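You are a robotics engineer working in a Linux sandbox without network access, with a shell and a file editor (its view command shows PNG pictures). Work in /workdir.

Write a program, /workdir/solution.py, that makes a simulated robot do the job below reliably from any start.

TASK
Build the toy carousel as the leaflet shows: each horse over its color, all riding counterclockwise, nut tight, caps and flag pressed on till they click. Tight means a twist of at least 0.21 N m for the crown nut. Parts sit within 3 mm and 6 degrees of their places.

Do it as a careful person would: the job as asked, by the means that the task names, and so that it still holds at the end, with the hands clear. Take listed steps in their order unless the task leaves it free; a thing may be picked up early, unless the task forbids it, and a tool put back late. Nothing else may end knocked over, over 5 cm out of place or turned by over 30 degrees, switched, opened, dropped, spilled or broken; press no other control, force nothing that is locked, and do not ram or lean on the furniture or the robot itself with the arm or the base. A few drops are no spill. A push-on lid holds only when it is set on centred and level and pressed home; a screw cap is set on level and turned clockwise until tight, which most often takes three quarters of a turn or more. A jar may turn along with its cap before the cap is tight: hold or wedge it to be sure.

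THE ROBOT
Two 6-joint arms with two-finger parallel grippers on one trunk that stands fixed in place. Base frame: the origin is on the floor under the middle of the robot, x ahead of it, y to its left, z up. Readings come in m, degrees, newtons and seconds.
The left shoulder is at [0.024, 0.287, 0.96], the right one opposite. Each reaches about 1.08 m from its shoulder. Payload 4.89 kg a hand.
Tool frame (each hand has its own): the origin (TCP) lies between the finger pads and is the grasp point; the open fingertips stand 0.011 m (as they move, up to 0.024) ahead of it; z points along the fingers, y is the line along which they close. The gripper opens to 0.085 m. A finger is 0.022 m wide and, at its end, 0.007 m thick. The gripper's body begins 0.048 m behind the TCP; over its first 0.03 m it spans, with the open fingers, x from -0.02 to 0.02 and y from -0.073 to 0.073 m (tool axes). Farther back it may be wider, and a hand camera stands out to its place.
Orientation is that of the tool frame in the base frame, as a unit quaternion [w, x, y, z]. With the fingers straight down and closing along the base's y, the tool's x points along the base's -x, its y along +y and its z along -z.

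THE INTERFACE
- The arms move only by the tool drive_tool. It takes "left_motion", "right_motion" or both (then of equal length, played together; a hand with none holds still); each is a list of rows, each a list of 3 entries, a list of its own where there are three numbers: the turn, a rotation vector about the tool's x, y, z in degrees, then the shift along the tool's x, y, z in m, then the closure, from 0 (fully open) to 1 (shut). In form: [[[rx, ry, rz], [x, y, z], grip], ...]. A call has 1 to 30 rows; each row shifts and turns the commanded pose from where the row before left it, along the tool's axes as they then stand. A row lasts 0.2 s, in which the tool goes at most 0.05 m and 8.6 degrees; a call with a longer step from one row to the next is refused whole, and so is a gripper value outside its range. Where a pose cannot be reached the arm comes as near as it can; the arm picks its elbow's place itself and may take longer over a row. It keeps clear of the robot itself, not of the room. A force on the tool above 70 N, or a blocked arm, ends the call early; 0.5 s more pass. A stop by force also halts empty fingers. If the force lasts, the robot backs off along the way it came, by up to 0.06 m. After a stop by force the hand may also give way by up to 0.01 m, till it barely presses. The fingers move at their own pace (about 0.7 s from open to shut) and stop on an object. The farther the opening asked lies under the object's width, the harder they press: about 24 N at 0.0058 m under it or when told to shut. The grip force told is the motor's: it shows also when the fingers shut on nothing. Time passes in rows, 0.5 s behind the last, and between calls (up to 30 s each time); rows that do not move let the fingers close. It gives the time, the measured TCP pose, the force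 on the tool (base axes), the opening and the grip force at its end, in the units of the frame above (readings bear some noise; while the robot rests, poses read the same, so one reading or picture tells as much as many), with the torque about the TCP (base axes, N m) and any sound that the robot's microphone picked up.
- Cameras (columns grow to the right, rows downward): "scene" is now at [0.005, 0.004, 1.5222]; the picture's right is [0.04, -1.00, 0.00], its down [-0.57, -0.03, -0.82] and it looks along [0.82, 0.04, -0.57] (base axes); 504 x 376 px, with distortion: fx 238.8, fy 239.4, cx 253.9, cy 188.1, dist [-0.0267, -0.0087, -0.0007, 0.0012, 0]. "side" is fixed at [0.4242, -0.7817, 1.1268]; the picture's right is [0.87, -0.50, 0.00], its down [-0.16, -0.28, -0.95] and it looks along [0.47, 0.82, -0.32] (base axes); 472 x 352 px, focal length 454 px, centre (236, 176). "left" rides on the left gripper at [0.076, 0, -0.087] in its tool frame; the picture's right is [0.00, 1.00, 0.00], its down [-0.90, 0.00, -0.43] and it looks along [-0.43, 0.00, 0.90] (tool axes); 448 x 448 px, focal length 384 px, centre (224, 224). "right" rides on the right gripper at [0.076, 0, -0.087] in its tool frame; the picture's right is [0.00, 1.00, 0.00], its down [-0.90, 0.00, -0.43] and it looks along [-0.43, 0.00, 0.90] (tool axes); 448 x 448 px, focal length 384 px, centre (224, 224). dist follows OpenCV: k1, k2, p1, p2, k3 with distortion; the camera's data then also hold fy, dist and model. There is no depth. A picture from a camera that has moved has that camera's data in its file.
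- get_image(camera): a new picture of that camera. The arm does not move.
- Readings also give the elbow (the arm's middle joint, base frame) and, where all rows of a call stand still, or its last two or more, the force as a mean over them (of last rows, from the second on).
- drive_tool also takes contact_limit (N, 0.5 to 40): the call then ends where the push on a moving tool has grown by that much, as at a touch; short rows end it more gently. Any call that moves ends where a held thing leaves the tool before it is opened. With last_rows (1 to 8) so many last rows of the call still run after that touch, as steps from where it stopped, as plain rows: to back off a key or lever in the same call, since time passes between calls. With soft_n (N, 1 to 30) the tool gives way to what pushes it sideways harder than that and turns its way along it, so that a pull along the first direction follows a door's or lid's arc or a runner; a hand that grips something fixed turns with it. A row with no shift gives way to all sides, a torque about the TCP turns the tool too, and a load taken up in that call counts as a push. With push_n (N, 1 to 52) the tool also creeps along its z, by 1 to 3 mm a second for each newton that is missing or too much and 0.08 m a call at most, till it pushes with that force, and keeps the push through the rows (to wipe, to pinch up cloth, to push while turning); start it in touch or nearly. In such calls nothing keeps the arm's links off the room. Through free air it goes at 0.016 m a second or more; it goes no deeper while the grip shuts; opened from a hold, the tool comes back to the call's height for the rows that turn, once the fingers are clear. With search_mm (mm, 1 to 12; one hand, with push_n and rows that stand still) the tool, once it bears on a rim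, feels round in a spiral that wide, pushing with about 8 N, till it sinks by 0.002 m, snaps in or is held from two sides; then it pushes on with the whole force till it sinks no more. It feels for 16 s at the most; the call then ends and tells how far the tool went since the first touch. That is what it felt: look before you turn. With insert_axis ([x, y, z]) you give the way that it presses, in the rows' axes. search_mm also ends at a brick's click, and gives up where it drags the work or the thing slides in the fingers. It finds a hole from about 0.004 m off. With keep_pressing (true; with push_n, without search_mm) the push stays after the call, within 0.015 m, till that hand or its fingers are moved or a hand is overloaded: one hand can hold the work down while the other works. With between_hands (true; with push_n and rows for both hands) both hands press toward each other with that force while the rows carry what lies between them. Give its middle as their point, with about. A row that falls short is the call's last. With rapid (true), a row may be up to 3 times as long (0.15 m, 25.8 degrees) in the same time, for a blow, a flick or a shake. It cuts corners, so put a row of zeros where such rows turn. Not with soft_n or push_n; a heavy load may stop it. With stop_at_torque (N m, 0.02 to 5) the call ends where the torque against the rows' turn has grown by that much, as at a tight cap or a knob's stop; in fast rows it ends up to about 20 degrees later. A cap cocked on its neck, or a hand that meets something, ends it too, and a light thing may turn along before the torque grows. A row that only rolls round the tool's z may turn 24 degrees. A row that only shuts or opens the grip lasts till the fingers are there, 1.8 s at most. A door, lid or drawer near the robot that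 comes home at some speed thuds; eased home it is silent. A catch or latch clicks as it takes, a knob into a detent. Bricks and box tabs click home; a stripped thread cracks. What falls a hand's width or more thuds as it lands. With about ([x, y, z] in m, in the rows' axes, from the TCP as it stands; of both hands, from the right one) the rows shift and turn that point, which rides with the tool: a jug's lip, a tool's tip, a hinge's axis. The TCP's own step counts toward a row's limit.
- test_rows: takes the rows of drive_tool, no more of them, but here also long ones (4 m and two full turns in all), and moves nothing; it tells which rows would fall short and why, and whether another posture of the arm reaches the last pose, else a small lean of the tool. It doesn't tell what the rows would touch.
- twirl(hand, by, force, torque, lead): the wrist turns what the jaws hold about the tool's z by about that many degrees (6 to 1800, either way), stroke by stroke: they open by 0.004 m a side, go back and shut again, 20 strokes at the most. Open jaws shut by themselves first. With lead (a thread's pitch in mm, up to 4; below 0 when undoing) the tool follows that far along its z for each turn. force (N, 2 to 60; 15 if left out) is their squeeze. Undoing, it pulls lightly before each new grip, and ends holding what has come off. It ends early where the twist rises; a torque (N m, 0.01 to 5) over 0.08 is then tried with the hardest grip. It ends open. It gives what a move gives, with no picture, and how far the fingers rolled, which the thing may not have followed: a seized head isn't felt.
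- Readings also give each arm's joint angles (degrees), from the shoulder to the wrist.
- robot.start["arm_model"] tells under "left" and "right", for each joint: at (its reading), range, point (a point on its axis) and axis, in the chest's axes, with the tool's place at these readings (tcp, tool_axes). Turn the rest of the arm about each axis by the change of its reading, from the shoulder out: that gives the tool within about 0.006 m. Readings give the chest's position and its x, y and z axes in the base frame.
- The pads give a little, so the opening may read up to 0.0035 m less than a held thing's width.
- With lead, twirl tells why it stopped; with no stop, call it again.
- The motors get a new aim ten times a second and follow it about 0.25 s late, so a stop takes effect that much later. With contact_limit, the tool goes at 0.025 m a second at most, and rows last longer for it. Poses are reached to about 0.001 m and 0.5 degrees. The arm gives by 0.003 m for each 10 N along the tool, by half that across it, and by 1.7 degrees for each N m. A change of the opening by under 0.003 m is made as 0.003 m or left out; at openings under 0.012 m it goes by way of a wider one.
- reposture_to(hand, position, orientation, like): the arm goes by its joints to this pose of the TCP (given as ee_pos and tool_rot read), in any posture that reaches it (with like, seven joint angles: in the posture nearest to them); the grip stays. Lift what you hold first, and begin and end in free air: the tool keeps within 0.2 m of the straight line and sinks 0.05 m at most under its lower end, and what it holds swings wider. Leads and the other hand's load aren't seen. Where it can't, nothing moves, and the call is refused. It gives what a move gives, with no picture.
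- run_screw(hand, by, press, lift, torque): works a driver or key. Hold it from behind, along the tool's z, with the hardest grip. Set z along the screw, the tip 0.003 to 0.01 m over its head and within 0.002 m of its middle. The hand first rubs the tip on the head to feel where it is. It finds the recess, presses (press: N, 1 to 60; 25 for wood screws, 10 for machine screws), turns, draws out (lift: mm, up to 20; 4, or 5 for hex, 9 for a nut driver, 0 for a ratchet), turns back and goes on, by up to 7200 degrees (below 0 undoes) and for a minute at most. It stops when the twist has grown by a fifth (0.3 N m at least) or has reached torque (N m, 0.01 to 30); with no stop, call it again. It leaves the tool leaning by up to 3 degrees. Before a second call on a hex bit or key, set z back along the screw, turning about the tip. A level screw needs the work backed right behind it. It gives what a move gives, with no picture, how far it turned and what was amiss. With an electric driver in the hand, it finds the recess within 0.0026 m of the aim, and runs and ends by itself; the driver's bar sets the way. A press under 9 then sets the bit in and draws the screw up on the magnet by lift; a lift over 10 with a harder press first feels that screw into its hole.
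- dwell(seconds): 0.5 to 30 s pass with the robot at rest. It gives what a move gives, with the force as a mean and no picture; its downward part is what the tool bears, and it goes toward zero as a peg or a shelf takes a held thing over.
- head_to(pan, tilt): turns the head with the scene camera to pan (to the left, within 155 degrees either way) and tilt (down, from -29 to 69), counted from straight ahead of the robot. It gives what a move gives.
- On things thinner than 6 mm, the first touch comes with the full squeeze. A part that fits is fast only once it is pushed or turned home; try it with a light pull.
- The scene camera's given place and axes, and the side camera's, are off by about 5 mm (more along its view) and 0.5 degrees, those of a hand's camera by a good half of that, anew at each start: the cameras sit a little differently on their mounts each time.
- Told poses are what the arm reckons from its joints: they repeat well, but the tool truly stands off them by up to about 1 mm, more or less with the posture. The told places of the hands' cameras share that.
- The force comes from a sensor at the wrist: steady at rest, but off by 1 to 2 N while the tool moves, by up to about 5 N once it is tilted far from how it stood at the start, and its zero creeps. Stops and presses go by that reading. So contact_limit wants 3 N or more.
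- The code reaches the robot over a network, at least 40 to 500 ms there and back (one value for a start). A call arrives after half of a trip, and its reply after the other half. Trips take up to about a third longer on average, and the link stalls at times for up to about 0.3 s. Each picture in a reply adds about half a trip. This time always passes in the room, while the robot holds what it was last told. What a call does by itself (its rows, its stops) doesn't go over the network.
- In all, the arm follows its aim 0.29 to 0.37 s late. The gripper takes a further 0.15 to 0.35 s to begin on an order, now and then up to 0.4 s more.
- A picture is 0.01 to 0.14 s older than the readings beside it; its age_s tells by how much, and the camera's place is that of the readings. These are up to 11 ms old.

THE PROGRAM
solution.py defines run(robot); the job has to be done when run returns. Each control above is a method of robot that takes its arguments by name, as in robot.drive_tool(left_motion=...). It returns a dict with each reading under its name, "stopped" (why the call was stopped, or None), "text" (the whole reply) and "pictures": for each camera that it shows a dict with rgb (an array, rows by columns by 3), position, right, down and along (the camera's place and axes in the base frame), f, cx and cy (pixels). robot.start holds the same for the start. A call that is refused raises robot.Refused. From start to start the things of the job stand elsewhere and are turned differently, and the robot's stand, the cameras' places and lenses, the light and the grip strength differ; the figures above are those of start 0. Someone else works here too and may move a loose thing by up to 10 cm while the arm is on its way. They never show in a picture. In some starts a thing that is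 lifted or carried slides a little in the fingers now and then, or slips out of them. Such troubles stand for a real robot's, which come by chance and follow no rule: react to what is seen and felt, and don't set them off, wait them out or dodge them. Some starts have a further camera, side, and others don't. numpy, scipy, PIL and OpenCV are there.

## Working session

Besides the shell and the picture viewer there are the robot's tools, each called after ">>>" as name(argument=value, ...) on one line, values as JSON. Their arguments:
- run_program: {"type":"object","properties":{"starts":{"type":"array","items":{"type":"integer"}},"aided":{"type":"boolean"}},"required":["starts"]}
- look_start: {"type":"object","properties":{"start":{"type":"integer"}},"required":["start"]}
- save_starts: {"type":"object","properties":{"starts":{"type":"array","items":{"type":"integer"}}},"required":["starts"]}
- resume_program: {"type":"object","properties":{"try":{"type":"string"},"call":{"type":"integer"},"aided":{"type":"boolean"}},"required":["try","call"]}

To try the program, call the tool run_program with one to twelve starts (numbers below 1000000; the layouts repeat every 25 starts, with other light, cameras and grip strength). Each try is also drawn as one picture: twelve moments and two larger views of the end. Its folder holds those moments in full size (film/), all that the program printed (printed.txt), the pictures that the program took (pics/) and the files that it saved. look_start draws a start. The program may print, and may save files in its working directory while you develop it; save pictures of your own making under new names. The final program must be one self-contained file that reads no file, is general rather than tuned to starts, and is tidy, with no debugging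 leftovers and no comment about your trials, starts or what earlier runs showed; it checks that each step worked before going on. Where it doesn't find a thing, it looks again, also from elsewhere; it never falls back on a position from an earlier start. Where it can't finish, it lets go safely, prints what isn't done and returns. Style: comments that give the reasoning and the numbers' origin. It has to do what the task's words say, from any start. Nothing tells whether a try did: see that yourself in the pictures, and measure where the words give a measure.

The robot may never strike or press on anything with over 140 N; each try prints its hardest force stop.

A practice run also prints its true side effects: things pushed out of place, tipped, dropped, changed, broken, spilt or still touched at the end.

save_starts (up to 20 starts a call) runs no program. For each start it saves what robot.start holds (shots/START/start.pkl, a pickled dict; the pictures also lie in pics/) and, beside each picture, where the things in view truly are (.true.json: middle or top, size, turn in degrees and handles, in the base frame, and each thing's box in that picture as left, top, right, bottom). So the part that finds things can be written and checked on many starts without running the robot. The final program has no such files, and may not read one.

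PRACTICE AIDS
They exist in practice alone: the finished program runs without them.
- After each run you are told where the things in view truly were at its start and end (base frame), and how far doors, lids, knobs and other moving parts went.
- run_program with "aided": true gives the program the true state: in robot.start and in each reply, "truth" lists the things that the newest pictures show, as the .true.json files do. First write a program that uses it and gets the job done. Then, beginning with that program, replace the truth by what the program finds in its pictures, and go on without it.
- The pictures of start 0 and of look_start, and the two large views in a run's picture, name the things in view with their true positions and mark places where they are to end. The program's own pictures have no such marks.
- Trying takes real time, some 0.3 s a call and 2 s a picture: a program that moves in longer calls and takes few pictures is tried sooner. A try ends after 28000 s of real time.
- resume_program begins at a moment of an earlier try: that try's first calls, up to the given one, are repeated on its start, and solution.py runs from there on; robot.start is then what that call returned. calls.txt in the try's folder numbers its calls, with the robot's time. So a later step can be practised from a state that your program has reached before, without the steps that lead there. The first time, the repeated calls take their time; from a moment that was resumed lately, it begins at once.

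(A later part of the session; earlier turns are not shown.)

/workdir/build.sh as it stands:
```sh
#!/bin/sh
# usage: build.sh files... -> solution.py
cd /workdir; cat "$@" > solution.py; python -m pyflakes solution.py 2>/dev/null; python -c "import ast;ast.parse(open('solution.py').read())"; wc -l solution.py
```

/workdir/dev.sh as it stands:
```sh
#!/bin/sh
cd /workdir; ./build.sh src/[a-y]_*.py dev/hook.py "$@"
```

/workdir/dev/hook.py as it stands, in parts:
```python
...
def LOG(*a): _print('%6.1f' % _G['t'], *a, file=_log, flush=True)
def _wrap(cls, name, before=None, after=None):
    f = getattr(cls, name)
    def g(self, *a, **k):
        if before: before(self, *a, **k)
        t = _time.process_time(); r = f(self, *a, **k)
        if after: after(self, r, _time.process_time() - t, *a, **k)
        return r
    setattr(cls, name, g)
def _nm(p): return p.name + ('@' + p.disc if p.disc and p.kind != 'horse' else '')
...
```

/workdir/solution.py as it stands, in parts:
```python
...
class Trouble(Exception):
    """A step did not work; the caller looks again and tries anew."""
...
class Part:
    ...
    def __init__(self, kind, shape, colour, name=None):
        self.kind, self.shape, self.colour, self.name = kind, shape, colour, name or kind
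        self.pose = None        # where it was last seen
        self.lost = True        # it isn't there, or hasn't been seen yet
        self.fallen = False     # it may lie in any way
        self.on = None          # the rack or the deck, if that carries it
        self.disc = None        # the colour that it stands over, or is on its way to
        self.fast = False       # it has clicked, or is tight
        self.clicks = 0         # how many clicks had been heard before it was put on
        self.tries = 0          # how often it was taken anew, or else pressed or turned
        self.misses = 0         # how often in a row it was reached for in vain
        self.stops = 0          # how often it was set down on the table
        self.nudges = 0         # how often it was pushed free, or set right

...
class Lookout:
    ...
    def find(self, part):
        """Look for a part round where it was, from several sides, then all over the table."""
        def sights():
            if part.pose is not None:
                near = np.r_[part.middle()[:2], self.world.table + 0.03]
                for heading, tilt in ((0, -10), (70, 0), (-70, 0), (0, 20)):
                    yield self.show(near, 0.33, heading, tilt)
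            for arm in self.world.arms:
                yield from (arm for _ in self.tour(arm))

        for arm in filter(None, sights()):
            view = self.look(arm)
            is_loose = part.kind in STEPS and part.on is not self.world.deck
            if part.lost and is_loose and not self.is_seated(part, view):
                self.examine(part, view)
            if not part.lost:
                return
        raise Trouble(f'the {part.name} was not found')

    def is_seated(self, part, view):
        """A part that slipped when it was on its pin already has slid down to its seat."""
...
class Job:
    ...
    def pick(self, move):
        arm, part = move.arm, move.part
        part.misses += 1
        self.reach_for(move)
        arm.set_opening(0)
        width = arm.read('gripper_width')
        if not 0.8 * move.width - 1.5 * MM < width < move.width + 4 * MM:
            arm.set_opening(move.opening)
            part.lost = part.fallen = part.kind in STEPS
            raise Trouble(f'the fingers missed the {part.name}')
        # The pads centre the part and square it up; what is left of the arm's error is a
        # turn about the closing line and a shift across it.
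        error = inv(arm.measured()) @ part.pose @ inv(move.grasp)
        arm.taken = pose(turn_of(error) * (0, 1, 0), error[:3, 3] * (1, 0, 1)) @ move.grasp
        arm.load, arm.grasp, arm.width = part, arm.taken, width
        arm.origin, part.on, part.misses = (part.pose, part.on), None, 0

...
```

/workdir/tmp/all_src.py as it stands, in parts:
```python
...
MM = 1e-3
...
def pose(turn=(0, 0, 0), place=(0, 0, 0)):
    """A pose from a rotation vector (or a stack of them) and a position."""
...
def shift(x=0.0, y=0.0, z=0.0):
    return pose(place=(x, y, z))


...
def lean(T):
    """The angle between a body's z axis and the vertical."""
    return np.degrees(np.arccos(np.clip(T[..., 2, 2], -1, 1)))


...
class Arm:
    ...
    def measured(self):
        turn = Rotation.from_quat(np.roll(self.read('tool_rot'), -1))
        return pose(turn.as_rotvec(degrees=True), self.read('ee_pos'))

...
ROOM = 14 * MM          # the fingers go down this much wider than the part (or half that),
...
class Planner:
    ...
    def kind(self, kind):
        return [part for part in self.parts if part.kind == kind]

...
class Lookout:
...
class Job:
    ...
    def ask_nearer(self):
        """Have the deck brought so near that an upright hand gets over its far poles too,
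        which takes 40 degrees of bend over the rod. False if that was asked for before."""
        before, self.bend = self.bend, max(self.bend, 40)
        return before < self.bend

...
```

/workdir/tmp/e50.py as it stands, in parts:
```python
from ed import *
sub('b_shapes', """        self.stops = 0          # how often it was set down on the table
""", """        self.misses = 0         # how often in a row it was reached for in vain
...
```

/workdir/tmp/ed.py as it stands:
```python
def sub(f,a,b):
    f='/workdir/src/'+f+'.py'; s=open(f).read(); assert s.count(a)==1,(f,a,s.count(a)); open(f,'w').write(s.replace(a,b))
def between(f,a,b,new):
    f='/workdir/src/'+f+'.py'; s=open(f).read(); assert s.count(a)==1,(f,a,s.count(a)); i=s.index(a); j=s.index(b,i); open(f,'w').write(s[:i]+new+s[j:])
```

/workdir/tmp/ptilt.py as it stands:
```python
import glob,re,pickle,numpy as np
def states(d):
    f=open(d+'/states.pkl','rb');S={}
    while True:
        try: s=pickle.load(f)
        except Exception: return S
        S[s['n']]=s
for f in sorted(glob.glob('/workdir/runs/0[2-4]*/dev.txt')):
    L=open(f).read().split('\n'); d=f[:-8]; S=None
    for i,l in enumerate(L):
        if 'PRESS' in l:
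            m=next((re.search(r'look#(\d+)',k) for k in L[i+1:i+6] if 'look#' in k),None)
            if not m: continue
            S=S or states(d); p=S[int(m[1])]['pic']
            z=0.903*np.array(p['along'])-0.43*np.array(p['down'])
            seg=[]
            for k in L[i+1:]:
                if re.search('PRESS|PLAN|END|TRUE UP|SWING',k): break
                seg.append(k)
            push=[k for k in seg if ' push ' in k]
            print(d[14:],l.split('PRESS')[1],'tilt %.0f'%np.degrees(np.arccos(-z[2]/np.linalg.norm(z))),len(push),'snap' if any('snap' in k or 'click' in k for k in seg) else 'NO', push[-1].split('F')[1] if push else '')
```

```bash
cd /workdir; for s in 162 152 120; do echo == $s; awk '/SKIPPED/{p=1} p{print; n++} n>42{exit}' runs/050_start$s/dev.txt | cut -c1-260; done; tail -5 tmp/ptilt.py >/dev/null; sed -i "s/0\[2-4\]\*/05*/" tmp/ptilt.py; python tmp/ptilt.py
```

```text
== 162
 730.4 SKIPPED PUSH
 734.6   look#72 r c313 0.2s deck s1.00 h0.24 n46 d[ 0.   0.  -0.1] l0.0 E[ 0.3 -0.1 -0.7] t0 y-0 ; cap@white s1.00 h1.00 n57 d[-0.4  0.1 -0.1] l0.3 E[ 0.1  0.6 -0.5] t0
 734.6 PRESS cap@white
 734.6 ASK NEARER True
 740.0   look#73 r c316 0.2s deck s0.99 h0.62 n138 d[-0.2 -0.1  0.3] l0.0 E[ 0.2 -0.2 -0.4] t0 y-0
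 745.9   picked w8.1
 745.9   PUT DOWN deck [ 830.3 -121.1  739.3]
 747.9   look#74 r c321 0.5s *deck s0.25 h0.83 n280 d[0. 0. 0.] l0.4 E[-1.4  0.4  2.2] t2 y8
 753.7     touch z 926.1 F [-0.8 -0.4 -9.6]
 756.8 PRESS cap@white
 756.8 ASK NEARER False
 761.2   look#75 r c329 0.3s deck s0.79 h0.61 n106 d[-0.8 -0.8  0.5] l0.0 E[-0.4  0.3 -0.1] t0 y-0 ; cap@white s1.00 h0.98 n42 d[ 1.3 -8.6  0.5] l0.4 E[-0.5  0.1  0.1] t0
 761.2 PRESS cap@white
 763.1   look#76 r c331 0.3s deck s0.98 h0.52 n62 d[ 0.1 -0.  -0.2] l0.0 E[-0.3  0.2 -0.4] t0 y-0 ; cap@white s1.00 h1.00 n51 d[ 0.   0.1 -0.2] l0.4 E[-0.4  0.2 -0.1] t0
 767.8     touch z 891.0 F [ 0.3 -0.4  2.2]
 769.3     push z 890.8 F [ 0.1 -0.2  5. ]
 770.8     push z 890.6 F [ 0.3 -0.3  9.2]
 772.3     push z 890.5 F [ 0.2  0.  12.5]
 773.9     push z 890.3 F [ 0.7 -0.2 15.4]
 775.4    | 338 drive_tool heard: snap
 775.4     push z 889.4 F [ 0.  -1.  16.9]
 779.0   look#77 r c341 0.3s deck s1.00 h0.55 n63 d[-0.3 -0.3 -0.1] l0.0 E[-0.6 -0.1 -0.5] t0 y-0 ; cap@white s1.00 h1.00 n46 d[-0.9 -0.6 -0.1] l0.6 E[-1.4 -0.4  1.7] t0
 779.0 PLAN cap green right cost 3.6  tilt 22/22 1.0s
 786.3   look#78 r c345 0.3s deck s0.97 h0.17 n39 d[ 0.  -0.2  0.2] l0.0 E[-0.5 -0.3 -0.4] t0 y-0 ; cap s1.00 h1.00 n55 d[0.1 0.5 0. ] l0.0 E[ 0.2  0.2 -0.4] t0
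 792.3   picked w16.9
 796.0   look#79 r c350 0.4s *cap@green s0.94 h0.47 n15 d[-2.3  0.2 -0.3] l2.1 E[ 0.7  3.  -2.1] t1 ; deck s0.99 h0.58 n107 d[ 0.1  0.5 -0.4] l0.0 E[-0.4  0.2 -0.8] t0 y-0 ; pole@green s0.98 h0.93 n52 d[ 0.4 -0.2 -0.4] l0.4 E[-0.3 -0.  -0.5] t0
 797.9   look#80 r c352 0.3s *cap@green s0.90 h0.54 n20 d[ 0.1  0.1 -0.3] l0.5 E[ 0.4  2.9 -1.8] t3 ; deck s0.99 h0.61 n109 d[-0.  -0.1  0.4] l0.0 E[-0.4  0.1 -0.4] t0 y-0 ; pole@green s0.99 h0.89 n49 d[-0.1  0.   0.4] l0.6 E[-0.4  0.  -0.2] t0
 803.6     down4 touch h 8.0 xy-entry [-0.2  0.6] xy-seat [0.7 0.5] F [1.9 0.3 2.5]
 807.6     down4 touch h 7.9 xy-entry [-1.1  0.6] xy-seat [-0.2  0.5] F [1.2 0.7 1.4]
 811.8     down4 touch h 8.1 xy-entry [ 1.  -0.6] xy-seat [ 1.9 -0.7] F [1.4 0.6 1.9]
 816.6     down4 free h 0.9 xy-entry [0.  1.5] xy-seat [0.9 1.4] F [1.7 0.5 0.9]
 819.4     push z 875.5 F [1.9 0.6 3.7]
 821.0     push z 875.0 F [ 2.  -0.4  6.1]
 822.5     push z 874.9 F [2.  0.3 9.4]
 824.0     push z 874.5 F [ 1.7  0.6 12.9]
 825.5    | 369 drive_tool heard: snap
 825.5     push z 873.6 F [ 1.2  0.1 15.3]
 829.2   look#81 r c372 0.3s deck s0.98 h0.56 n99 d[-0.   0.3 -0.3] l0.0 E[-0.4  0.4 -0.7] t0 y-0 ; cap@green s0.94 h1.00 n59 d[ 0.9  0.7 -0.3] l0.6 E[ 0.2  0.7 -0.5] t0
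 829.2 PLAN cap pink right cost 4.8  tilt 15/15 0.7s
 835.0   look#82 r c375 0.1s cap s1.00 h1.00 n55 d[ 0.7 -0.   0. ] l0.0 E[-143.6 -379.  -109.4] t0
 841.0   picked w16.9
 846.9   look#83 r c380 0.4s *cap@pink s0.56 h0.67 n35 d[-0.8  0.2 -0.1] l1.0 E[-57.4  58.9  37.1] t0 ; deck s0.99 h0.20 n38 d[ 0.5  0.1 -0.4] l0.0 E[ 0.   0.5 -1.1] t0 y0 ; pole@pink s0.88 h0.91 n53 d[-1.1  0.8 -0.4] l0.3 E[-0.5  0.9 -0.9] t0
 848.8   look#84 r c382 0.4s *cap@pink s0.55 h0.66 n35 d[ 0.  -0.  -0.1] l0.3 E[-60.3  59.9  33.9] t0 ; deck s1.00 h0.23 n39 d[-0.1 -0.1 -0. ] l0.0 E[-0.   0.4 -1.2] t0 y0 ; pole@pink s0.87 h0.95 n56 d[-0.  -0.1 -0. ] l0.4 E[-0.5  0.8 -0.9] t0 ; flag s0.42 h0.
== 152
 558.4 SKIPPED PUSH
 562.5   look#60 r c264 0.3s deck s0.97 h0.21 n41 d[ 0.1 -0.  -0.1] l0.0 E[-0.8  1.  -0.5] t0 y-0 ; cap@blue s0.99 h1.00 n58 d[-0.2  0.3 -0.1] l0.2 E[-74.3 118.8 110.8] t0
 562.5 PRESS cap@blue
 562.5 ASK NEARER True
 575.8   look#61 l c268 0.2s deck s1.00 h0.92 n181 d[0.3 0.3 1.1] l0.0 E[-0.5  1.3  0.6] t0 y-0
 581.7   picked w8.1
 581.7   PUT DOWN deck [806.2  70.  739.5]
 583.8   look#62 l c273 0.5s *deck s0.32 h0.85 n288 d[0. 0. 0.] l0.1 E[ 1.9 -0.6  3.2] t2 y-7
 589.7     touch z 925.7 F [ -0.9   0.3 -11.1]
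 592.5 PRESS cap@blue
 597.5   look#63 l c281 0.3s deck s0.75 h0.58 n85 d[0.6 0.4 0.1] l0.0 E[0.4 0.1 0.5] t0 y-0 ; cap@blue s1.00 h1.00 n49 d[2.3 8.2 0.1] l0.4 E[-111.5  150.6  111.8] t0
 597.5 PRESS cap@blue
 599.3   look#64 l c283 0.2s deck s0.98 h0.54 n61 d[-0.3  0.2 -0.1] l0.0 E[0.1 0.3 0.4] t0 y-0 ; cap@blue s1.00 h1.00 n50 d[-0.2  0.2 -0.1] l0.4 E[-111.7  150.8  111.6] t0
 603.9     touch z 891.2 F [0.1 0.3 0.6]
 605.5     push z 891.0 F [0.1 0.6 3.1]
 607.0     push z 890.8 F [0.1 0.4 8.1]
 608.5     push z 890.5 F [ 0.4  0.4 12.1]
 610.0    | 289 drive_tool heard: snap
 610.0     push z 889.6 F [ 0.6  0.5 14. ]
 613.6   look#65 l c292 0.2s deck s1.00 h0.54 n61 d[ 0.3 -0.1 -0.1] l0.0 E[0.4 0.2 0.3] t0 y-0 ; cap@blue s1.00 h1.00 n49 d[-0.2  0.1 -0.1] l0.7 E[-111.9  150.9  111.6] t0
 613.6 PLAN cap yellow left cost 4.9  tilt 15/15 1.3s
 621.3   look#66 l c296 0.2s deck s1.00 h0.15 n38 d[-0.2 -0.1 -0. ] l0.0 E[0.2 0.2 0.3] t0 y-0 ; cap s1.00 h1.00 n50 d[ 0.9 -0.5  0. ] l0.0 E[-0.3  0.3  0.7] t0
 627.5   picked w18.1
 635.7   look#67 l c302 0.3s *cap@yellow s0.99 h0.48 n13 d[-0.8  0.4 -0. ] l0.7 E[-0.2  1.2  0.8] t0 ; deck s0.94 h0.26 n48 d[ 0.2 -0.   0.1] l0.0 E[0.4 0.2 0.3] t0 y-0 ; pole@yellow s0.93 h1.00 n35 d[-0.9  0.4  0.1] l0.0 E[0.2 0.  0.6] t0
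 642.0     down4 free h 1.6 xy-entry [-0.2 -0.5] xy-seat [-0.4 -0.5] F [0.6 0.9 0.3]
 643.5     push z 878.3 F [0.4 1.  3.2]
 645.0     push z 878.1 F [0.7 0.8 6.4]
 646.5     push z 877.9 F [-0.1  0.5 11.6]
 648.0    | 308 drive_tool heard: snap
 648.0     push z 874.1 F [0.3 0.2 9.1]
 651.3   look#68 l c311 0.2s deck s0.92 h0.28 n50 d[ 0.1  0.2 -0.5] l0.0 E[ 0.5  0.4 -0.1] t0 y-0 ; cap@yellow s0.99 h1.00 n57 d[-0.3  1.4 -0.5] l0.8 E[0.1 1.5 0.1] t0
 651.3 PLAN cap pink right cost 3.6  tilt 22/22 0.9s
 663.4   look#69 r c315 0.1s cap s1.00 h1.00 n54 d[ 0.6 -0.5 -0.8] l0.0 E[-0.3  0.6 -0.1] t0
 669.4   picked w17.5
 672.2   look#70 r c320 0.3s *cap@pink s1.00 h0.64 n23 d[-0.7  0.4 -0.3] l0.6 E[-0.2  1.1  0. ] t0 ; deck s0.97 h0.60 n114 d[-1.2 -0.6  0.8] l0.0 E[-0.7 -0.2 -0.1] t0 y-0 ; pole@pink s0.84 h0.95 n52 d[-2.1 -1.   0.8] l0.3 E[-0.8  0.3  0.2] t0
 674.0   look#71 r c322 0.3s *cap@pink s0.95 h0.68 n28 d[0.1 0.  0. ] l0.2 E[ 0.3  0.9 -0.2] t1 ; deck s0.98 h0.59 n106 d[ 0.2  0.1 -0.1] l0.0 E[-0.5 -0.1 -0.1] t0 y-0 ; pole@pink s0.85 h0.89 n49 d[ 0.2  0.1 -0.1] l0.3 E[-0.6  0.4  0.1] t0
 680.3     down4 free h 1.9 xy-entry [ 0.1 -0.6] xy-seat [ 0.8 -0.5] F [ 0.  -0.1 -0.3]
 683.1     push z 877.4 F [0.2 0.  3.4]
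 684.6     push z 877.3 F [0.1 0.1 5.9]
 686.1     push z 877.1 F [ 0.3 -0.3  9.2]
 687.7     push z 875.6 F [ 0.3  0.1 10.2]
 689.2     push z 875.5 F [ 0.5 -0.1 14.1]
 690.7    | 331 drive_tool heard: snap
== 120
 656.5 SKIPPED PUSH
 662.0   look#60 l c255 0.2s deck s0.95 h0.36 n56 d[ 0.1 -0.   0.3] l0.0 E[ 0.7 -0.6  0.9] t0 y0 ; cap@green s1.00 h1.00 n57 d[-0.3  0.2  0.3] l0.2 E[ 0.7 -1.1  1.2] t0
 662.0 PRESS cap@green
 662.0 ASK NEARER True
 669.4   look#61 l c258 0.2s deck s0.99 h0.83 n174 d[-0.4  0.1 -0.7] l0.0 E[ 0.3 -0.5  0.3] t0 y0
 677.4   picked w7.9
 677.4   PUT DOWN deck [809.7  80.4 740.9]
 679.8   look#62 l c263 0.5s *deck s0.38 h0.86 n320 d[0. 0. 0.] l0.4 E[ 2.2 -0.5  0.5] t2 y-1
 687.2     touch z 924.2 F [ -1.5  -0.9 -11.7]
 691.0 PRESS cap@green
 696.6   look#63 l c271 0.3s deck s0.78 h0.66 n108 d[-4.   0.5  0. ] l0.0 E[ 1.  -0.4  0.4] t0 y-0 ; cap@green s1.00 h1.00 n52 d[-4.4  1.5  0. ] l0.3 E[-0.3 -0.   0.7] t0
 702.9     touch z 890.9 F [-0.6 -0.5  1.3]
 704.8     push z 890.8 F [-0.6 -1.2  2.9]
 706.7     push z 890.5 F [-0.8 -0.8  8. ]
 708.6     push z 890.4 F [-0.8 -1.1 11.5]
 710.7    | 277 drive_tool heard: snap
 710.7     push z 889.5 F [-0.6 -0.9 13. ]
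 715.1   look#64 l c280 0.3s deck s0.96 h0.67 n98 d[-0.1 -0.1 -0. ] l0.0 E[ 0.9 -0.5  0.4] t0 y-0 ; cap@green s1.00 h1.00 n48 d[-1.2  1.6 -0. ] l1.5 E[-0.5 -0.4  1.6] t1
 715.1 PLAN cap yellow right cost 3.2  tilt 15/15 1.0s
 726.7   look#65 r c284 0.1s cap s1.00 h1.00 n53 d[-0.   0.  -1.2] l0.0 E[ 0.9 -0.1 -0.5] t0
 734.5   picked w17.6
 739.2   look#66 r c289 0.3s *cap@yellow s1.00 h0.64 n41 d[-0.5  0.1  0.2] l0.4 E[ 0.8  0.1 -0.4] t0 ; deck s0.98 h0.25 n49 d[ 0.2  1.1 -0.1] l0.0 E[ 1.1  0.5 -0.8] t0 y-1 ; pole@yellow s0.90 h0.97 n36 d[ 1.2  1.8 -0.1] l1.8 E[ 0.2  0.6 -0.6] t2
 741.9   look#67 r c291 0.3s *cap@yellow s1.00 h0.64 n41 d[ 0. -0.  0.] l0.3 E[ 0.7  0.3 -1.2] t1 ; deck s1.00 h0.24 n45 d[-0.2  0.1  0.1] l0.0 E[ 0.9  0.6 -0.8] t0 y-0 ; pole@yellow s0.91 h0.97 n34 d[-0.1  0.1  0.1] l1.8 E[ 0.1  0.7 -0.5] t2
 749.6     down4 free h 1.1 xy-entry [-0.  -0.7] xy-seat [2.8 1. ] F [ 1.  -0.8  2.7]
 753.4     push z 876.6 F [ 1.9 -0.6  6.1]
 755.4     push z 876.4 F [ 1.2 -0.8  8.9]
 757.3     push z 876.2 F [ 1.1 -0.8 12.3]
 759.3    | 298 drive_tool heard: snap
 759.3     push z 874.4 F [ 0.8 -0.6 12.1]
 763.4   look#68 r c301 0.2s deck s0.97 h0.26 n50 d[-0.1 -0.  -0.2] l0.0 E[ 0.9  0.6 -0.9] t0 y-0 ; cap@yellow s1.00 h1.00 n58 d[ 3.8  1.7 -0.3] l2.4 E[ 0.6  0.5 -1.8] t2
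 763.4 PLAN cap white right cost 6.1  tilt 15/15 0.7s
 769.8   look#69 r c304 0.2s deck s0.00 h0.00 n0 d[0. 0. 0.] l0.0 E[ 0.9  0.6 -0.9] t0 y-0 ; cap s1.00 h1.00 n52 d[0.2 0.6 0. ] l0.0 E[ 6.2 36.9 -0.5] t0
 777.4   picked w16.5
 783.0   look#70 r c309 0.3s *cap@white s0.96 h0.79 n34 d[-0.7  0.  -0.1] l0.4 E[-68.6  48.7  32.2] t0 ; deck s0.99 h0.39 n79 d[-0.4 -0.1  0.4] l0.0 E[ 0.4  0.5 -0.5] t0 y-0 ; pole@white s1.00 h1.00 n42 d[-2.  -0.2  0.4] l0.9 E[ 0.   0.3 -0.3] t0
 790.5     down4 free h 1.2 xy-entry [0.5 0.1] xy-seat [-1.1 -0.3] F [ 1.  -0.5  1.5]
 794.2     push z 876.6 F [ 0.4 -0.5  3.4]
 796.1     push z 876.5 F [ 0.4 -0.3  6.6]
 798.0     push z 876.2 F [ 0.3 -0.5 11.2]
 799.9     push z 876.0 F [ 0.7 -0.3 14. ]
 801.8    | 317 drive_tool heard: snap
 801.8     push z 874.9 F [ 0.6 -0.9 15.9]
 805.9   look#71 r c320 0.2s deck s1.00 h0.39 n77 d[ 0.1  0.  -0. ] l0.0 E[ 0.6  0.5 -0.6] t0 y-0 ; cap@white s1.00 h1.00 n59 d[-2.6 -0.1 -0.1] l1.5 E[-71.8  47.4  -1.4] t1
 805.9 PLAN cap blue right cost 3.9  tilt 22/23 0.4s
050_start113  cap@yellow tilt 8 0 NO 
050_start113  cap@yellow tilt 0 4 snap  [-0.6  0.3 13.6]
050_start113  flag tilt 10 4 snap  [-2.3  1.5 12.7]
050_start120  cap@green tilt 0 0 NO 
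050_start120  cap@green tilt 0 4 snap  [-0.6 -0.9 13. ]
050_start120  flag tilt 1 4 snap  [-3.   1.3 14.6]
050_start148  cap@blue tilt 0 0 NO 
050_start148  cap@blue tilt 0 4 snap  [ 0.2 -0.7 14.4]
050_start148  flag tilt 0 5 snap  [-2.8 -1.2 17.9]
050_start152  cap@blue tilt 0 0 NO 
050_start152  cap@blue tilt 0 0 NO 
050_start152  cap@blue tilt 0 4 snap  [ 0.6  0.5 14. ]
050_start152  cap@white tilt 0 4 snap  [-0.2  0.9 13.9]
050_start152  flag tilt 0 5 snap  [-0.3  3.1 18.1]
050_start162  cap@white tilt 7 0 NO 
050_start162  cap@white tilt 10 0 NO 
050_start162  cap@white tilt 0 5 snap  [ 0.  -1.  16.9]
050_start162  flag tilt 0 4 snap  [-1.9 -1.  15. ]
050_start166  cap@blue tilt 0 4 snap  [-0.6 -0.4 13.3]
050_start166  flag tilt 0 6 snap  [-2.9  0.8 23.5]
```

```bash
cd /workdir/tmp; cat > e51.py <<'E'
from ed import *
sub('g_job', """which takes 40 degrees of bend over the rod. False if that was asked for before.\"\"\"
        before, self.bend = self.bend, max(self.bend, 40)""", """which takes 45 degrees of bend over the rod. False if that was asked for before.\"\"\"
        before, self.bend = self.bend, max(self.bend, 45)""")
E
python e51.py; cd ..; grep -nE "PLAN|look#" runs/050_start166/dev.txt | sed -n 14,36p | cut -c1-170
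```

```text
42: 190.3   look#32 r c96 0.1s pole s0.99 h0.98 n95 d[-0.  -0.6 -0. ] l0.4 E[-0.  -0.3  0. ] t0
44: 199.1   look#33 r c101 0.2s deck s1.00 h0.72 n166 d[-0.1  0.1 -0.3] l0.0 E[ 0.6 -0.2 -0. ] t0 y-0
47: 210.6   look#34 r c107 0.3s deck s1.00 h0.69 n164 d[-0.1 -0.1  0. ] l0.0 E[ 0.5 -0.3 -0. ] t0 y-0 ; pole@pink s0.89 h1.00 n102 d[ 0.2 -0.2  0. ] l0.1 E[ 0.7 -0.3  0.2
48: 210.6 PLAN pole green right cost 0.8  tilt 0/0 0.3s
49: 216.7   look#35 r c111 0.2s pole s0.99 h0.99 n90 d[-0.1 -0.5 -0. ] l0.4 E[0.7 0.1 0. ] t0
51: 228.2   look#36 r c116 0.2s deck s1.00 h0.73 n158 d[ 0.4 -0.2 -0.1] l0.0 E[ 0.9 -0.4 -0.1] t0 y-0
54: 239.6   look#37 r c122 0.3s deck s0.99 h0.72 n161 d[ 0.   0.2 -0.2] l0.0 E[ 0.9 -0.3 -0.4] t0 y-0 ; pole@green s0.95 h1.00 n98 d[ 0.   0.3 -0.2] l0.3 E[ 0.8 -0.4 -0.1
55: 239.6 PLAN pole white right cost 0.4  tilt 0/0 0.1s
56: 247.0   look#38 r c126 0.1s pole s0.98 h0.99 n87 d[-0.1 -0.5 -0. ] l0.4 E[0.3 0.3 0. ] t0
58: 256.9   look#39 r c131 0.2s deck s1.00 h0.92 n186 d[-0.2  0.2 -0.1] l0.0 E[ 0.7 -0.1 -0.4] t0 y-0
61: 268.8   look#40 r c137 0.3s deck s0.99 h0.84 n170 d[-0.3  0.3 -0. ] l0.0 E[ 0.4  0.3 -0.4] t0 y-0 ; pole@white s0.93 h1.00 n99 d[-0. -0. -0.] l0.3 E[ 0.5  0.8 -0.2] t
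62: 268.8 PLAN blue horse blue right cost 2.6  tilt 22/23 0.2s
63: 276.3   look#41 r c141 0.3s blue horse s0.99 h1.00 n372 d[ 0.1 -0.8  0. ] l0.0 E[ 0.6 -0.   0.4] t0 y0 ; cap s0.37 h0.83 n5 d[0. 0. 0.] l0.0 E[0.6 0.4 0. ] t0
65: 290.0   look#42 r c147 0.4s *blue horse s0.80 h0.82 n313 d[ 1.1 -0.1  0.9] l0.4 E[ 0.5 -1.3  2. ] t2 y-0 ; deck s0.99 h0.37 n95 d[ 0.5 -0.5  0. ] l0.0 E[ 0.9 -0.2 -0.
69: 312.9   look#43 r c158 0.4s deck s1.00 h0.36 n86 d[-0.2 -0.1  0.3] l0.0 E[ 0.7 -0.3 -0.1] t0 y-0 ; blue horse s1.00 h0.87 n248 d[-0.8 -0.1  0.3] l0.5 E[ 1.  -0.3  0.5
70: 312.9 PLAN yellow horse yellow left cost 5.5  tilt 15/15 0.5s
71: 327.1   look#44 l c162 0.2s yellow horse s0.99 h1.00 n186 d[ 0.2 -1.6  0.8] l0.0 E[ 0.6 -1.5  1.3] t0 y0
73: 337.2   look#45 l c167 0.4s *yellow horse s0.90 h0.63 n81 d[ 0.5 -0.1 -0.3] l0.2 E[ 1.2 -0.5  0.7] t0 y-0 ; deck s1.00 h0.55 n138 d[ 0.1 -0.  -0.1] l0.0 E[ 0.8 -0.4  
74: 339.0   look#46 l c169 0.4s *yellow horse s0.91 h0.64 n82 d[-0. -0. -0.] l0.2 E[ 1.1 -0.4  0.7] t0 y-0 ; deck s1.00 h0.50 n126 d[-0.   0.   0.1] l0.0 E[ 0.8 -0.4  0.7
78: 362.0   look#47 l c180 0.3s deck s1.00 h0.46 n106 d[ 0.  -0.1 -0.1] l0.0 E[ 0.8 -0.4  0.6] t0 y-0 ; yellow horse s0.97 h1.00 n90 d[ 0.4 -0.4 -0.1] l0.4 E[ 0.3 -0.7  1
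79: 362.0 PLAN pink horse pink left cost 2.0  tilt 23/23 0.3s
80: 369.3   look#48 l c184 0.2s pink horse s0.99 h1.00 n371 d[ 0.2 -0.9  0. ] l0.0 E[ 0.4 -0.9  1.3] t0 y0 ; cap s0.21 h0.75 n3 d[0. 0. 0.] l0.0 E[0.6 0.4 0.9] t0
82: 380.0   look#49 l c189 0.4s *pink horse s0.94 h0.78 n307 d[ 0.2  0.1 -0.2] l0.5 E[ 0.4 -0.3  0.6] t0 y1 ; deck s0.99 h0.32 n79 d[-0.2 -0.2  0.2] l0.0 E[ 0.6 -0.6  0.8
```

```bash
cd /workdir; echo "050_start166 37 1500" > dev/resume.txt; cat > dev/r166.py <<'E'


# ---- DEV: the last pole has slipped ----
_build0 = Job.build
def _build(self):
    s0 = Lookout.survey
    def survey(lk):
        s0(lk); w = lk.world
        p = [q for q in w.kind('pole') if q.on is not w.deck][0]
        T = w.arms[1].measured()
        p.on, p.lost, p.fallen, p.disc = None, True, True, 'white'
        p.pose = shift(T[0, 3], T[1, 3], w.table); p.misses = MISSES
    Lookout.survey = survey
    _build0(self)
Job.build = _build
MISSES = 0
def _stop(s, kind):
    if kind == 'horse': raise RuntimeError('poles done')
_wrap(Job, 'mount_next', _stop)
_wrap(Job, 'lay_bare', lambda s, p: LOG('LAY BARE', _nm(p)), lambda s, r, dt, p: LOG('LAID BARE', r))
_wrap(Planner, 'make_room', after=lambda s, r, dt, p: LOG('MAKE ROOM', _nm(p), r and (_nm(r.part), r.to[:3, 3] / MM), '%.0fs' % dt))
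_tumbled = tumbled
def tumbled(views, part, others, point):
    t = _time.process_time(); f = _tumbled(views, part, others, point)
    LOG('  tumbled#%d' % _G['n'], len(views), 's%.2f a%.2f g%.2f h%.2f' % (f.support, f.agreement, f.ground, f.share), f.pose[:3, 3] / MM, 'l%.0f' % lean(f.pose), '%.0fs' % (_time.process_time() - t)); return f
E
./dev.sh dev/resume.py dev/r166.py
```

```text
2566 solution.py
```

>>> resume_program(try="046_start166", call=134, aided=true)

```text
start 166: the program crashed; ended at 656 s after 137 calls; force stops 0; side effects: none; picture: runs/051_start166/film.png
truly, at the start (base frame, m): carousel deck middle [0.793, 0.064, 0.843], turned 1.0 degrees; center column middle [0.754, 0.468, 0.792], turned 122.0 degrees; horse pole middle [0.893, -0.182, 0.799], turned -174.0 degrees; carousel horse middle [0.623, -0.094, 0.772], turned -105.0 degrees; horse pole middle [0.898, -0.23, 0.799], turned -174.0 degrees; carousel horse middle [0.754, -0.098, 0.772], turned -88.0 degrees; horse pole middle [0.903, -0.277, 0.799], turned -174.0 degrees; carousel horse middle [0.786, -0.228, 0.772], turned 94.0 degrees; horse pole middle [0.907, -0.325, 0.799], turned -174.0 degrees; carousel horse middle [0.804, -0.365, 0.772], turned -98.0 degrees; horse pole middle [0.912, -0.373, 0.799], turned -174.0 degrees; carousel horse middle [0.72, -0.229, 0.772], turned 65.0 degrees; striped canopy middle [0.849, 0.311, 0.768], turned -95.0 degrees; pole cap middle [0.726, -0.308, 0.748], turned -35.0 degrees; pole cap middle [0.664, -0.149, 0.748], turned 0.0 degrees; pole cap middle [0.928, -0.026, 0.748], turned 107.0 degrees
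truly, at the end (base frame, m): carousel deck middle [0.793, 0.064, 0.843], turned 1.0 degrees; center column middle [0.793, 0.064, 0.822], turned 72.0 degrees; horse pole middle [0.862, 0.042, 0.804], turned -137.0 degrees; carousel horse middle [0.623, -0.094, 0.772], turned -105.0 degrees; horse pole middle [0.835, 0.122, 0.804], turned -155.0 degrees; carousel horse middle [0.659, 0.339, 0.772], turned 20.0 degrees; horse pole middle [0.794, -0.009, 0.804], turned -150.0 degrees; carousel horse middle [0.786, -0.228, 0.772], turned 94.0 degrees; horse pole middle [0.75, 0.122, 0.804], turned -173.0 degrees; carousel horse middle [0.804, -0.365, 0.772], turned -98.0 degrees; horse pole middle [0.725, 0.041, 0.804], turned 41.0 degrees; carousel horse middle [0.72, -0.229, 0.772], turned 65.0 degrees; striped canopy middle [0.849, 0.311, 0.768], turned -95.0 degrees; pole cap middle [0.726, -0.308, 0.748], turned -35.0 degrees; pole cap middle [0.664, -0.149, 0.748], turned 0.0 degrees; pole cap middle [0.928, -0.026, 0.748], turned 107.0 degrees
Trouble: the pole is not where it was
Trouble: the fingers missed the pole
Not done: horse (5 of 5).
Not done: cap (5 of 5).
Not done: canopy (1 of 1).
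Not done: nut (1 of 1).
Not done: flag (1 of 1).
Traceback (most recent call last):
  File "solution.py", line 2541, in run
    _run2(robot)
    ~~~~~^^^^^^^
  File "solution.py", line 2511, in run
    _G['robot'] = r = _Robot(robot); _run(r); LOG('END cpu %.0f' % _time.process_time())
                                     ~~~~^^^
  File "solution.py", line 2436, in run
    job.build()
    ~~~~~~~~~^^
  File "solution.py", line 2555, in _build
    _build0(self)
    ~~~~~~~^^^^^^
  File "solution.py", line 1859, in build
    if self.advance():
       ~~~~~~~~~~~~^^
  File "solution.py", line 1877, in advance
    if not self.mount_next(kind):
           ~~~~~~~~~~~~~~~^^^^^^
  File "solution.py", line 2452, in g
    if before: before(self, *a, **k)
               ~~~~~~^^^^^^^^^^^^^^^
  File "solution.py", line 2559, in _stop
    if kind == 'horse': raise RuntimeError('poles done')
                        ^^^^^^^^^^^^^^^^^^^^^^^^^^^^^^^^
RuntimeError: poles done
```

```bash
cd /workdir; cut -c1-230 runs/051_start166/dev.txt
```

```text
   0.0 FIND pole@white
 270.4   look#1 r c3 0.4s deck s0.98 h0.95 n252 d[-0.4  0.3  0.1] l0.0 E[ 0.5  0.  -0.2] t0 y-0 ; canopy s0.64 h1.00 n17 d[-5.7  1.3  0. ] l0.0 E[-4.   1.4 -0.5] t0 ; blue horse s0.39 h1.00 n176 d[0. 0. 0.] l0.0 E[8.5 2.8 0.4] t0 
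 281.1   tumbled#4 3 s0.53 a0.26 g0.73 h1.00 [767.3 -61.4 690.6] l24 3s
 288.7   look#5 r c11 0.3s deck s0.99 h0.96 n289 d[-0.4 -0.1 -0.1] l0.0 E[ 0.1 -0.  -0.3] t0 y-0 ; blue horse s0.36 h1.00 n173 d[0. 0. 0.] l0.0 E[8.5 2.8 0.4] t0 y-18 ; flag s0.72 h0.91 n30 d[ 1.4  8.2 -4.2] l85.2
 300.8   tumbled#8 3 s0.49 a0.32 g0.59 h1.00 [ 774.2 -128.   731.2] l139 3s
 315.1   tumbled#11 3 s0.48 a0.27 g0.65 h1.00 [ 767.  -111.1  731.7] l154 3s
 319.9   look#12 r c25 0.3s deck s1.00 h0.94 n248 d[ 0.4 -0.   0. ] l0.0 E[ 0.5 -0.1 -0.3] t0 y-0 ; blue horse s0.38 h1.00 n157 d[0. 0. 0.] l0.0 E[8.5 2.8 0.4] t0 y-18
 332.1   tumbled#15 3 s0.49 a0.28 g0.54 h0.96 [746.3 -69.8 752.9] l155 3s
 338.5   look#16 r c33 0.3s deck s0.99 h0.97 n298 d[-0.4  0.  -0.2] l0.0 E[ 0.1 -0.1 -0.4] t0 y-0 ; blue horse s0.98 h1.00 n208 d[-8.2 -2.2  0. ] l0.0 E[0.3 0.6 0.4] t0 y0
 348.5   look#17 l c37 0.3s deck s0.99 h0.92 n285 d[0.7 0.1 0.9] l0.0 E[0.8 0.  0.5] t0 y-0 ; canopy s0.83 h0.80 n78 d[5.7 0.9 0.8] l0.0 E[1.7 2.3 0.3] t0
 365.3   tumbled#20 3 s0.60 a0.32 g0.82 h1.00 [728.9 -49.2 775. ] l152 4s
 365.3   found#20 pole@white [728.9 -49.2 837.5] lean 152  E[-2.3 30.5 42.6] t90
 365.3 PLAN pole white right cost 20.8 relay tilt 32/30 27.0s
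 399.9   look#21 r c47 0.5s deck s1.00 h0.44 n90 d[-0.4 -0.4 -0.6] l0.0 E[ 0.5 -0.4 -0.1] t0 y-0 ; pole@white s0.16 h1.00 n133 d[ 0.   0.  -0.8] l151.9 E[-2.3 30.5 41.8] t90 LOST
 399.9 PRINT Trouble: the pole is not where it was
 399.9 FIND pole@white
 406.0   look#22 r c51 0.4s deck s0.99 h0.94 n223 d[-0.   0.4 -0.4] l0.0 E[ 0.4  0.  -0.5] t0 y-0 ; canopy s0.00 h1.00 n1 d[0. 0. 0.] l0.0 E[ 1.7  2.3 -0.5] t0
 418.5   tumbled#25 3 s0.56 a0.29 g0.75 h0.96 [745.6 -50.  715.7] l135 4s
 418.5   found#25 pole@white [745.6 -50.  818.4] lean 135  E[10.2  6.1 33. ] t90
 418.5 PLAN pole white left cost 20.3 relay tilt 8/38 29.1s
 460.5   look#26 l c61 0.4s deck s1.00 h0.35 n98 d[-0.2 -0.6  1.1] l0.0 E[ 0.3 -0.6  0.6] t0 y-0 ; pole@white s0.56 h0.91 n95 d[-11.4  -4.5   0.8] l134.8 E[-1.2  1.6 33.8] t90
 462.3   look#27 l c63 0.4s deck s1.00 h0.35 n100 d[0.  0.1 0.1] l0.0 E[ 0.3 -0.5  0.7] t0 y-0 ; pole@white s0.56 h0.90 n97 d[-0.   1.9  0. ] l133.4 E[-1.2  3.5 33.8] t90
 469.5 PRINT Trouble: the fingers missed the pole
 469.5 FIND pole@white
 480.4   look#28 r c70 0.3s deck s0.99 h0.88 n210 d[-0.1  0.5 -1. ] l0.0 E[ 0.2 -0.1 -0.3] t0 y-0
 490.9   tumbled#31 3 s0.73 a0.38 g0.91 h0.92 [778.1 -64.2 677.9] l25 4s
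 490.9   found#31 pole@white [778.1 -64.2 741.4] lean 25  E[ 5.7 10.5 43.7] t90
 490.9 LAY BARE pole@white
 514.1   look#32 l c80 0.5s deck s1.00 h0.22 n58 d[ 0.1 -0.5  0.9] l0.0 E[ 0.3 -0.6  0.5] t0 y-0 ; blue horse s0.99 h1.00 n354 d[ 0.1 -0.7  0.8] l0.0 E[ 0.4 -0.1  1.3] t0 y0
 520.2   picked w15.9
 520.2   PUT DOWN blue horse [659.5 339.8 739.8]
 527.4   look#33 l c85 0.3s *blue horse s0.92 h0.76 n278 d[-0.6 -0.1 -0.3] l0.6 E[0.5 0.7 0.7] t0 y0
 533.2     touch z 786.6 F [ 0.4 -0.7  1.1]
 536.2 LAID BARE True
 536.2 FIND pole@white
 543.8   look#34 r c92 0.3s deck s1.00 h0.88 n212 d[-0.1  0.8 -0.8] l0.0 E[ 0.2  0.2 -0.2] t0 y-0
 554.5   tumbled#37 3 s0.94 a0.58 g0.90 h1.00 [ 773.8 -138.6  747.5] l91 4s
 554.5   found#37 pole@white [ 773.8 -138.6  748. ] lean 91  E[ 0.4  1.4 -0.1] t90
 554.5 PLAN pole white left cost 17.1 relay tilt 1/0 5.2s
 575.7   look#38 l c102 0.3s deck s0.98 h0.23 n56 d[-0.2 -0.7  1.1] l0.0 E[ 0.  -0.5  0.9] t0 y-0 ; pole@white s0.94 h1.00 n161 d[-0.1 -0.7  0.8] l90.4 E[0.2 0.7 0.7] t90
 581.7   picked w14.8
 581.7   PUT DOWN pole [669.5 273.4 746.9]
 591.2   look#39 l c108 0.1s 
 596.9     touch z 766.8 F [-0.8 -0.9  0.3]
 599.8 FIND pole@white
 607.1   look#40 l c116 0.3s deck s1.00 h0.91 n137 d[ 0.8  0.5 -0.5] l0.0 E[ 0.8 -0.   0.4] t0 y-0
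 618.0   tumbled#43 3 s0.97 a0.58 g0.93 h1.00 [666.5 274.1 748.8] l91 4s
 618.0   found#43 pole@white [666.5 274.1 748.4] lean 91  E[ 1.1 -1.3  0.7] t91
 618.0 PLAN pole white left cost 9.6  tilt 53/38 0.4s
 627.1   look#44 l c125 0.3s deck s0.00 h0.00 n0 d[0. 0. 0.] l0.0 E[ 0.8 -0.   0.4] t0 y-0 ; pole@white s0.86 h0.81 n125 d[-0.2 -0.7  0. ] l91.1 E[ 0.9 -2.1  0.7] t91
 633.1   picked w14.8
 638.9   look#45 l c130 0.3s deck s1.00 h0.73 n181 d[-0.4 -0.3  0.4] l0.0 E[ 0.5 -0.4  0.8] t0 y-0
 644.8     down4 free h 12.0 xy-entry [-1.3  1. ] xy-seat [-1.3  1. ] F [-0.3  0.7  0.6]
 647.4     down6 free h 0.7 xy-entry [-0.9  0.5] xy-seat [-0.9  0.5] F [-1.   1.3  4.9]
 650.6   look#46 l c136 0.3s deck s0.99 h0.72 n180 d[ 0.2 -0.1  0. ] l0.0 E[ 0.6 -0.4  0.9] t0 y-0 ; pole@white s0.91 h1.00 n124 d[ 1.1 -0.2  0. ] l1.1 E[ 1.4 -0.6  1.1] t0
 655.9 PRINT Not done: horse (5 of 5).
 655.9 PRINT Not done: cap (5 of 5).
 655.9 PRINT Not done: canopy (1 of 1).
 655.9 PRINT Not done: nut (1 of 1).
 655.9 PRINT Not done: flag (1 of 1).
```

```bash
cd /workdir/tmp; cat > e52.py <<'E'
from ed import *
sub('f_look', """                return
        raise Trouble(f'the {part.name} was not found')
""", """                return
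        part.misses += 1
        raise Trouble(f'the {part.name} was not found')
""")
sub('b_shapes', "# how often in a row it was reached for in vain", "# how often in a row it was sought or reached for in vain")
E
python e52.py; cd ..; ./build.sh src/[a-y]_*.py; python tmp/lint.py; cp solution.py final_v6.py; diff final_v5.py final_v6.py; awk 'length>100' solution.py
```

```text
2441 solution.py
unused def run
unused local edges {'eye'}
358a359
>         self.misses = 0         # how often in a row it was sought or reached for in vain
1760a1762
>         part.misses += 1
1793c1795,1796
<             arms = (self.show(heart, 0.2 + shape.radius, heading, tilt)
---
>             # Every other try looks from more steeply above, in case something stands before it.
>             arms = (self.show(heart, 0.2 + shape.radius, heading, tilt - 25 * (part.misses % 2))
1919a1923
>         part.misses += 1
1932c1936
<         arm.origin, part.on = (part.pose, part.on), None
---
>         arm.origin, part.on, part.misses = (part.pose, part.on), None, 0
2006c2010
<             if kind in FASTENED and not part.fast and part.tries < (7 if kind == 'nut' else 3):
---
>             if kind in FASTENED and not part.fast and part.tries < (7 if kind == 'nut' else 4):
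2013a2018,2019
>         if any(self.lay_bare(part) for part in loose if part.misses > 1 and part.on is None):
>             return False
2059a2066,2081
>     def lay_bare(self, part):
>         """A part that is missed again and again may be half hidden by what it lies against,
>         so that is taken away. Tells whether it was."""
>         world, was = self.world, part.pose
>         # How it lies is in doubt, so for this plan it counts as sunk into the table.
>         part.pose = moved(was, (world.table - part.posts()[:, 2].max()) * UP)
>         move = next(filter(None, (world.aside(thing, thing.pose)
>                                   for thing in world.in_the_way(part, was, 0.025)
>                                   if thing.kind in STEPS)), None)
>         if move is None:
>             part.pose = was
>             return False
>         part.lost, part.fallen, part.misses = True, True, 0
>         self.transfer(move)
>         return True
> 
2272,2277c2294,2304
<         # A leaning hand bears with the lower edge of its tips, which are 22 mm wide.
<         T = np.concatenate([tool_at((0, 0, top), headings, tilt)
<                             @ shift(np.sign(tilt) * 10.5 * MM, 0, -fingertip(opening))
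<                             for tilt in (0, *range(10, 50, 5), -10, -20, -30)])
<         posts = world.posts(part, *world.pole_at(part.pose))
<         best = world.best_pose(moved(T, part.pose[:3, 3]), (opening,), posts, 0.03)
---
>         # The tips are 22 mm wide; those of a leaning hand bear on one half of the dome.
>         T = np.array([tool_at(part.pose[:3, 3] + top * UP, headings, tilt)
>                       @ shift(np.sign(tilt) * 10.5 * MM, 0, -fingertip(opening))
>                       for tilt in (0, *range(10, 50, 5), -10, -20, -30)])
>         posts, best = world.posts(part, *world.pole_at(part.pose)), None
>         if not is_flag:
>             # Pressed aslant, a cap tips its loose pole and may jam, so that is the last resort.
>             best = world.best_pose(T[0], (opening,), posts, 0.03)
>             if best is None and self.ask_nearer():
>                 return
>         best = best or world.best_pose(np.concatenate(T), (opening,), posts, 0.03)
2291c2318
<             arm.play(arm.line(moved(arm.unloaded(), 2 * MM * UP)), rest=6)
---
>         arm.play(arm.line(moved(arm.unloaded(), 2 * MM * UP)), rest=6)
2335c2362,2363
<         return (is_due or abs(off) > 3 or lean(part.pose) > 1) and self.swing(part, stages)
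---
>         is_off = abs(off) > 3 or lean(part.pose) > 1
>         return (is_due or is_off) and self.swing(part, stages) or is_off and self.ask_nearer()
2358a2387,2392
> 
>     def ask_nearer(self):
>         """Have the deck brought so near that an upright hand gets over its far poles too,
>         which takes 45 degrees of bend over the rod. False if that was asked for before."""
>         before, self.bend = self.bend, max(self.bend, 45)
>         return before < self.bend
```

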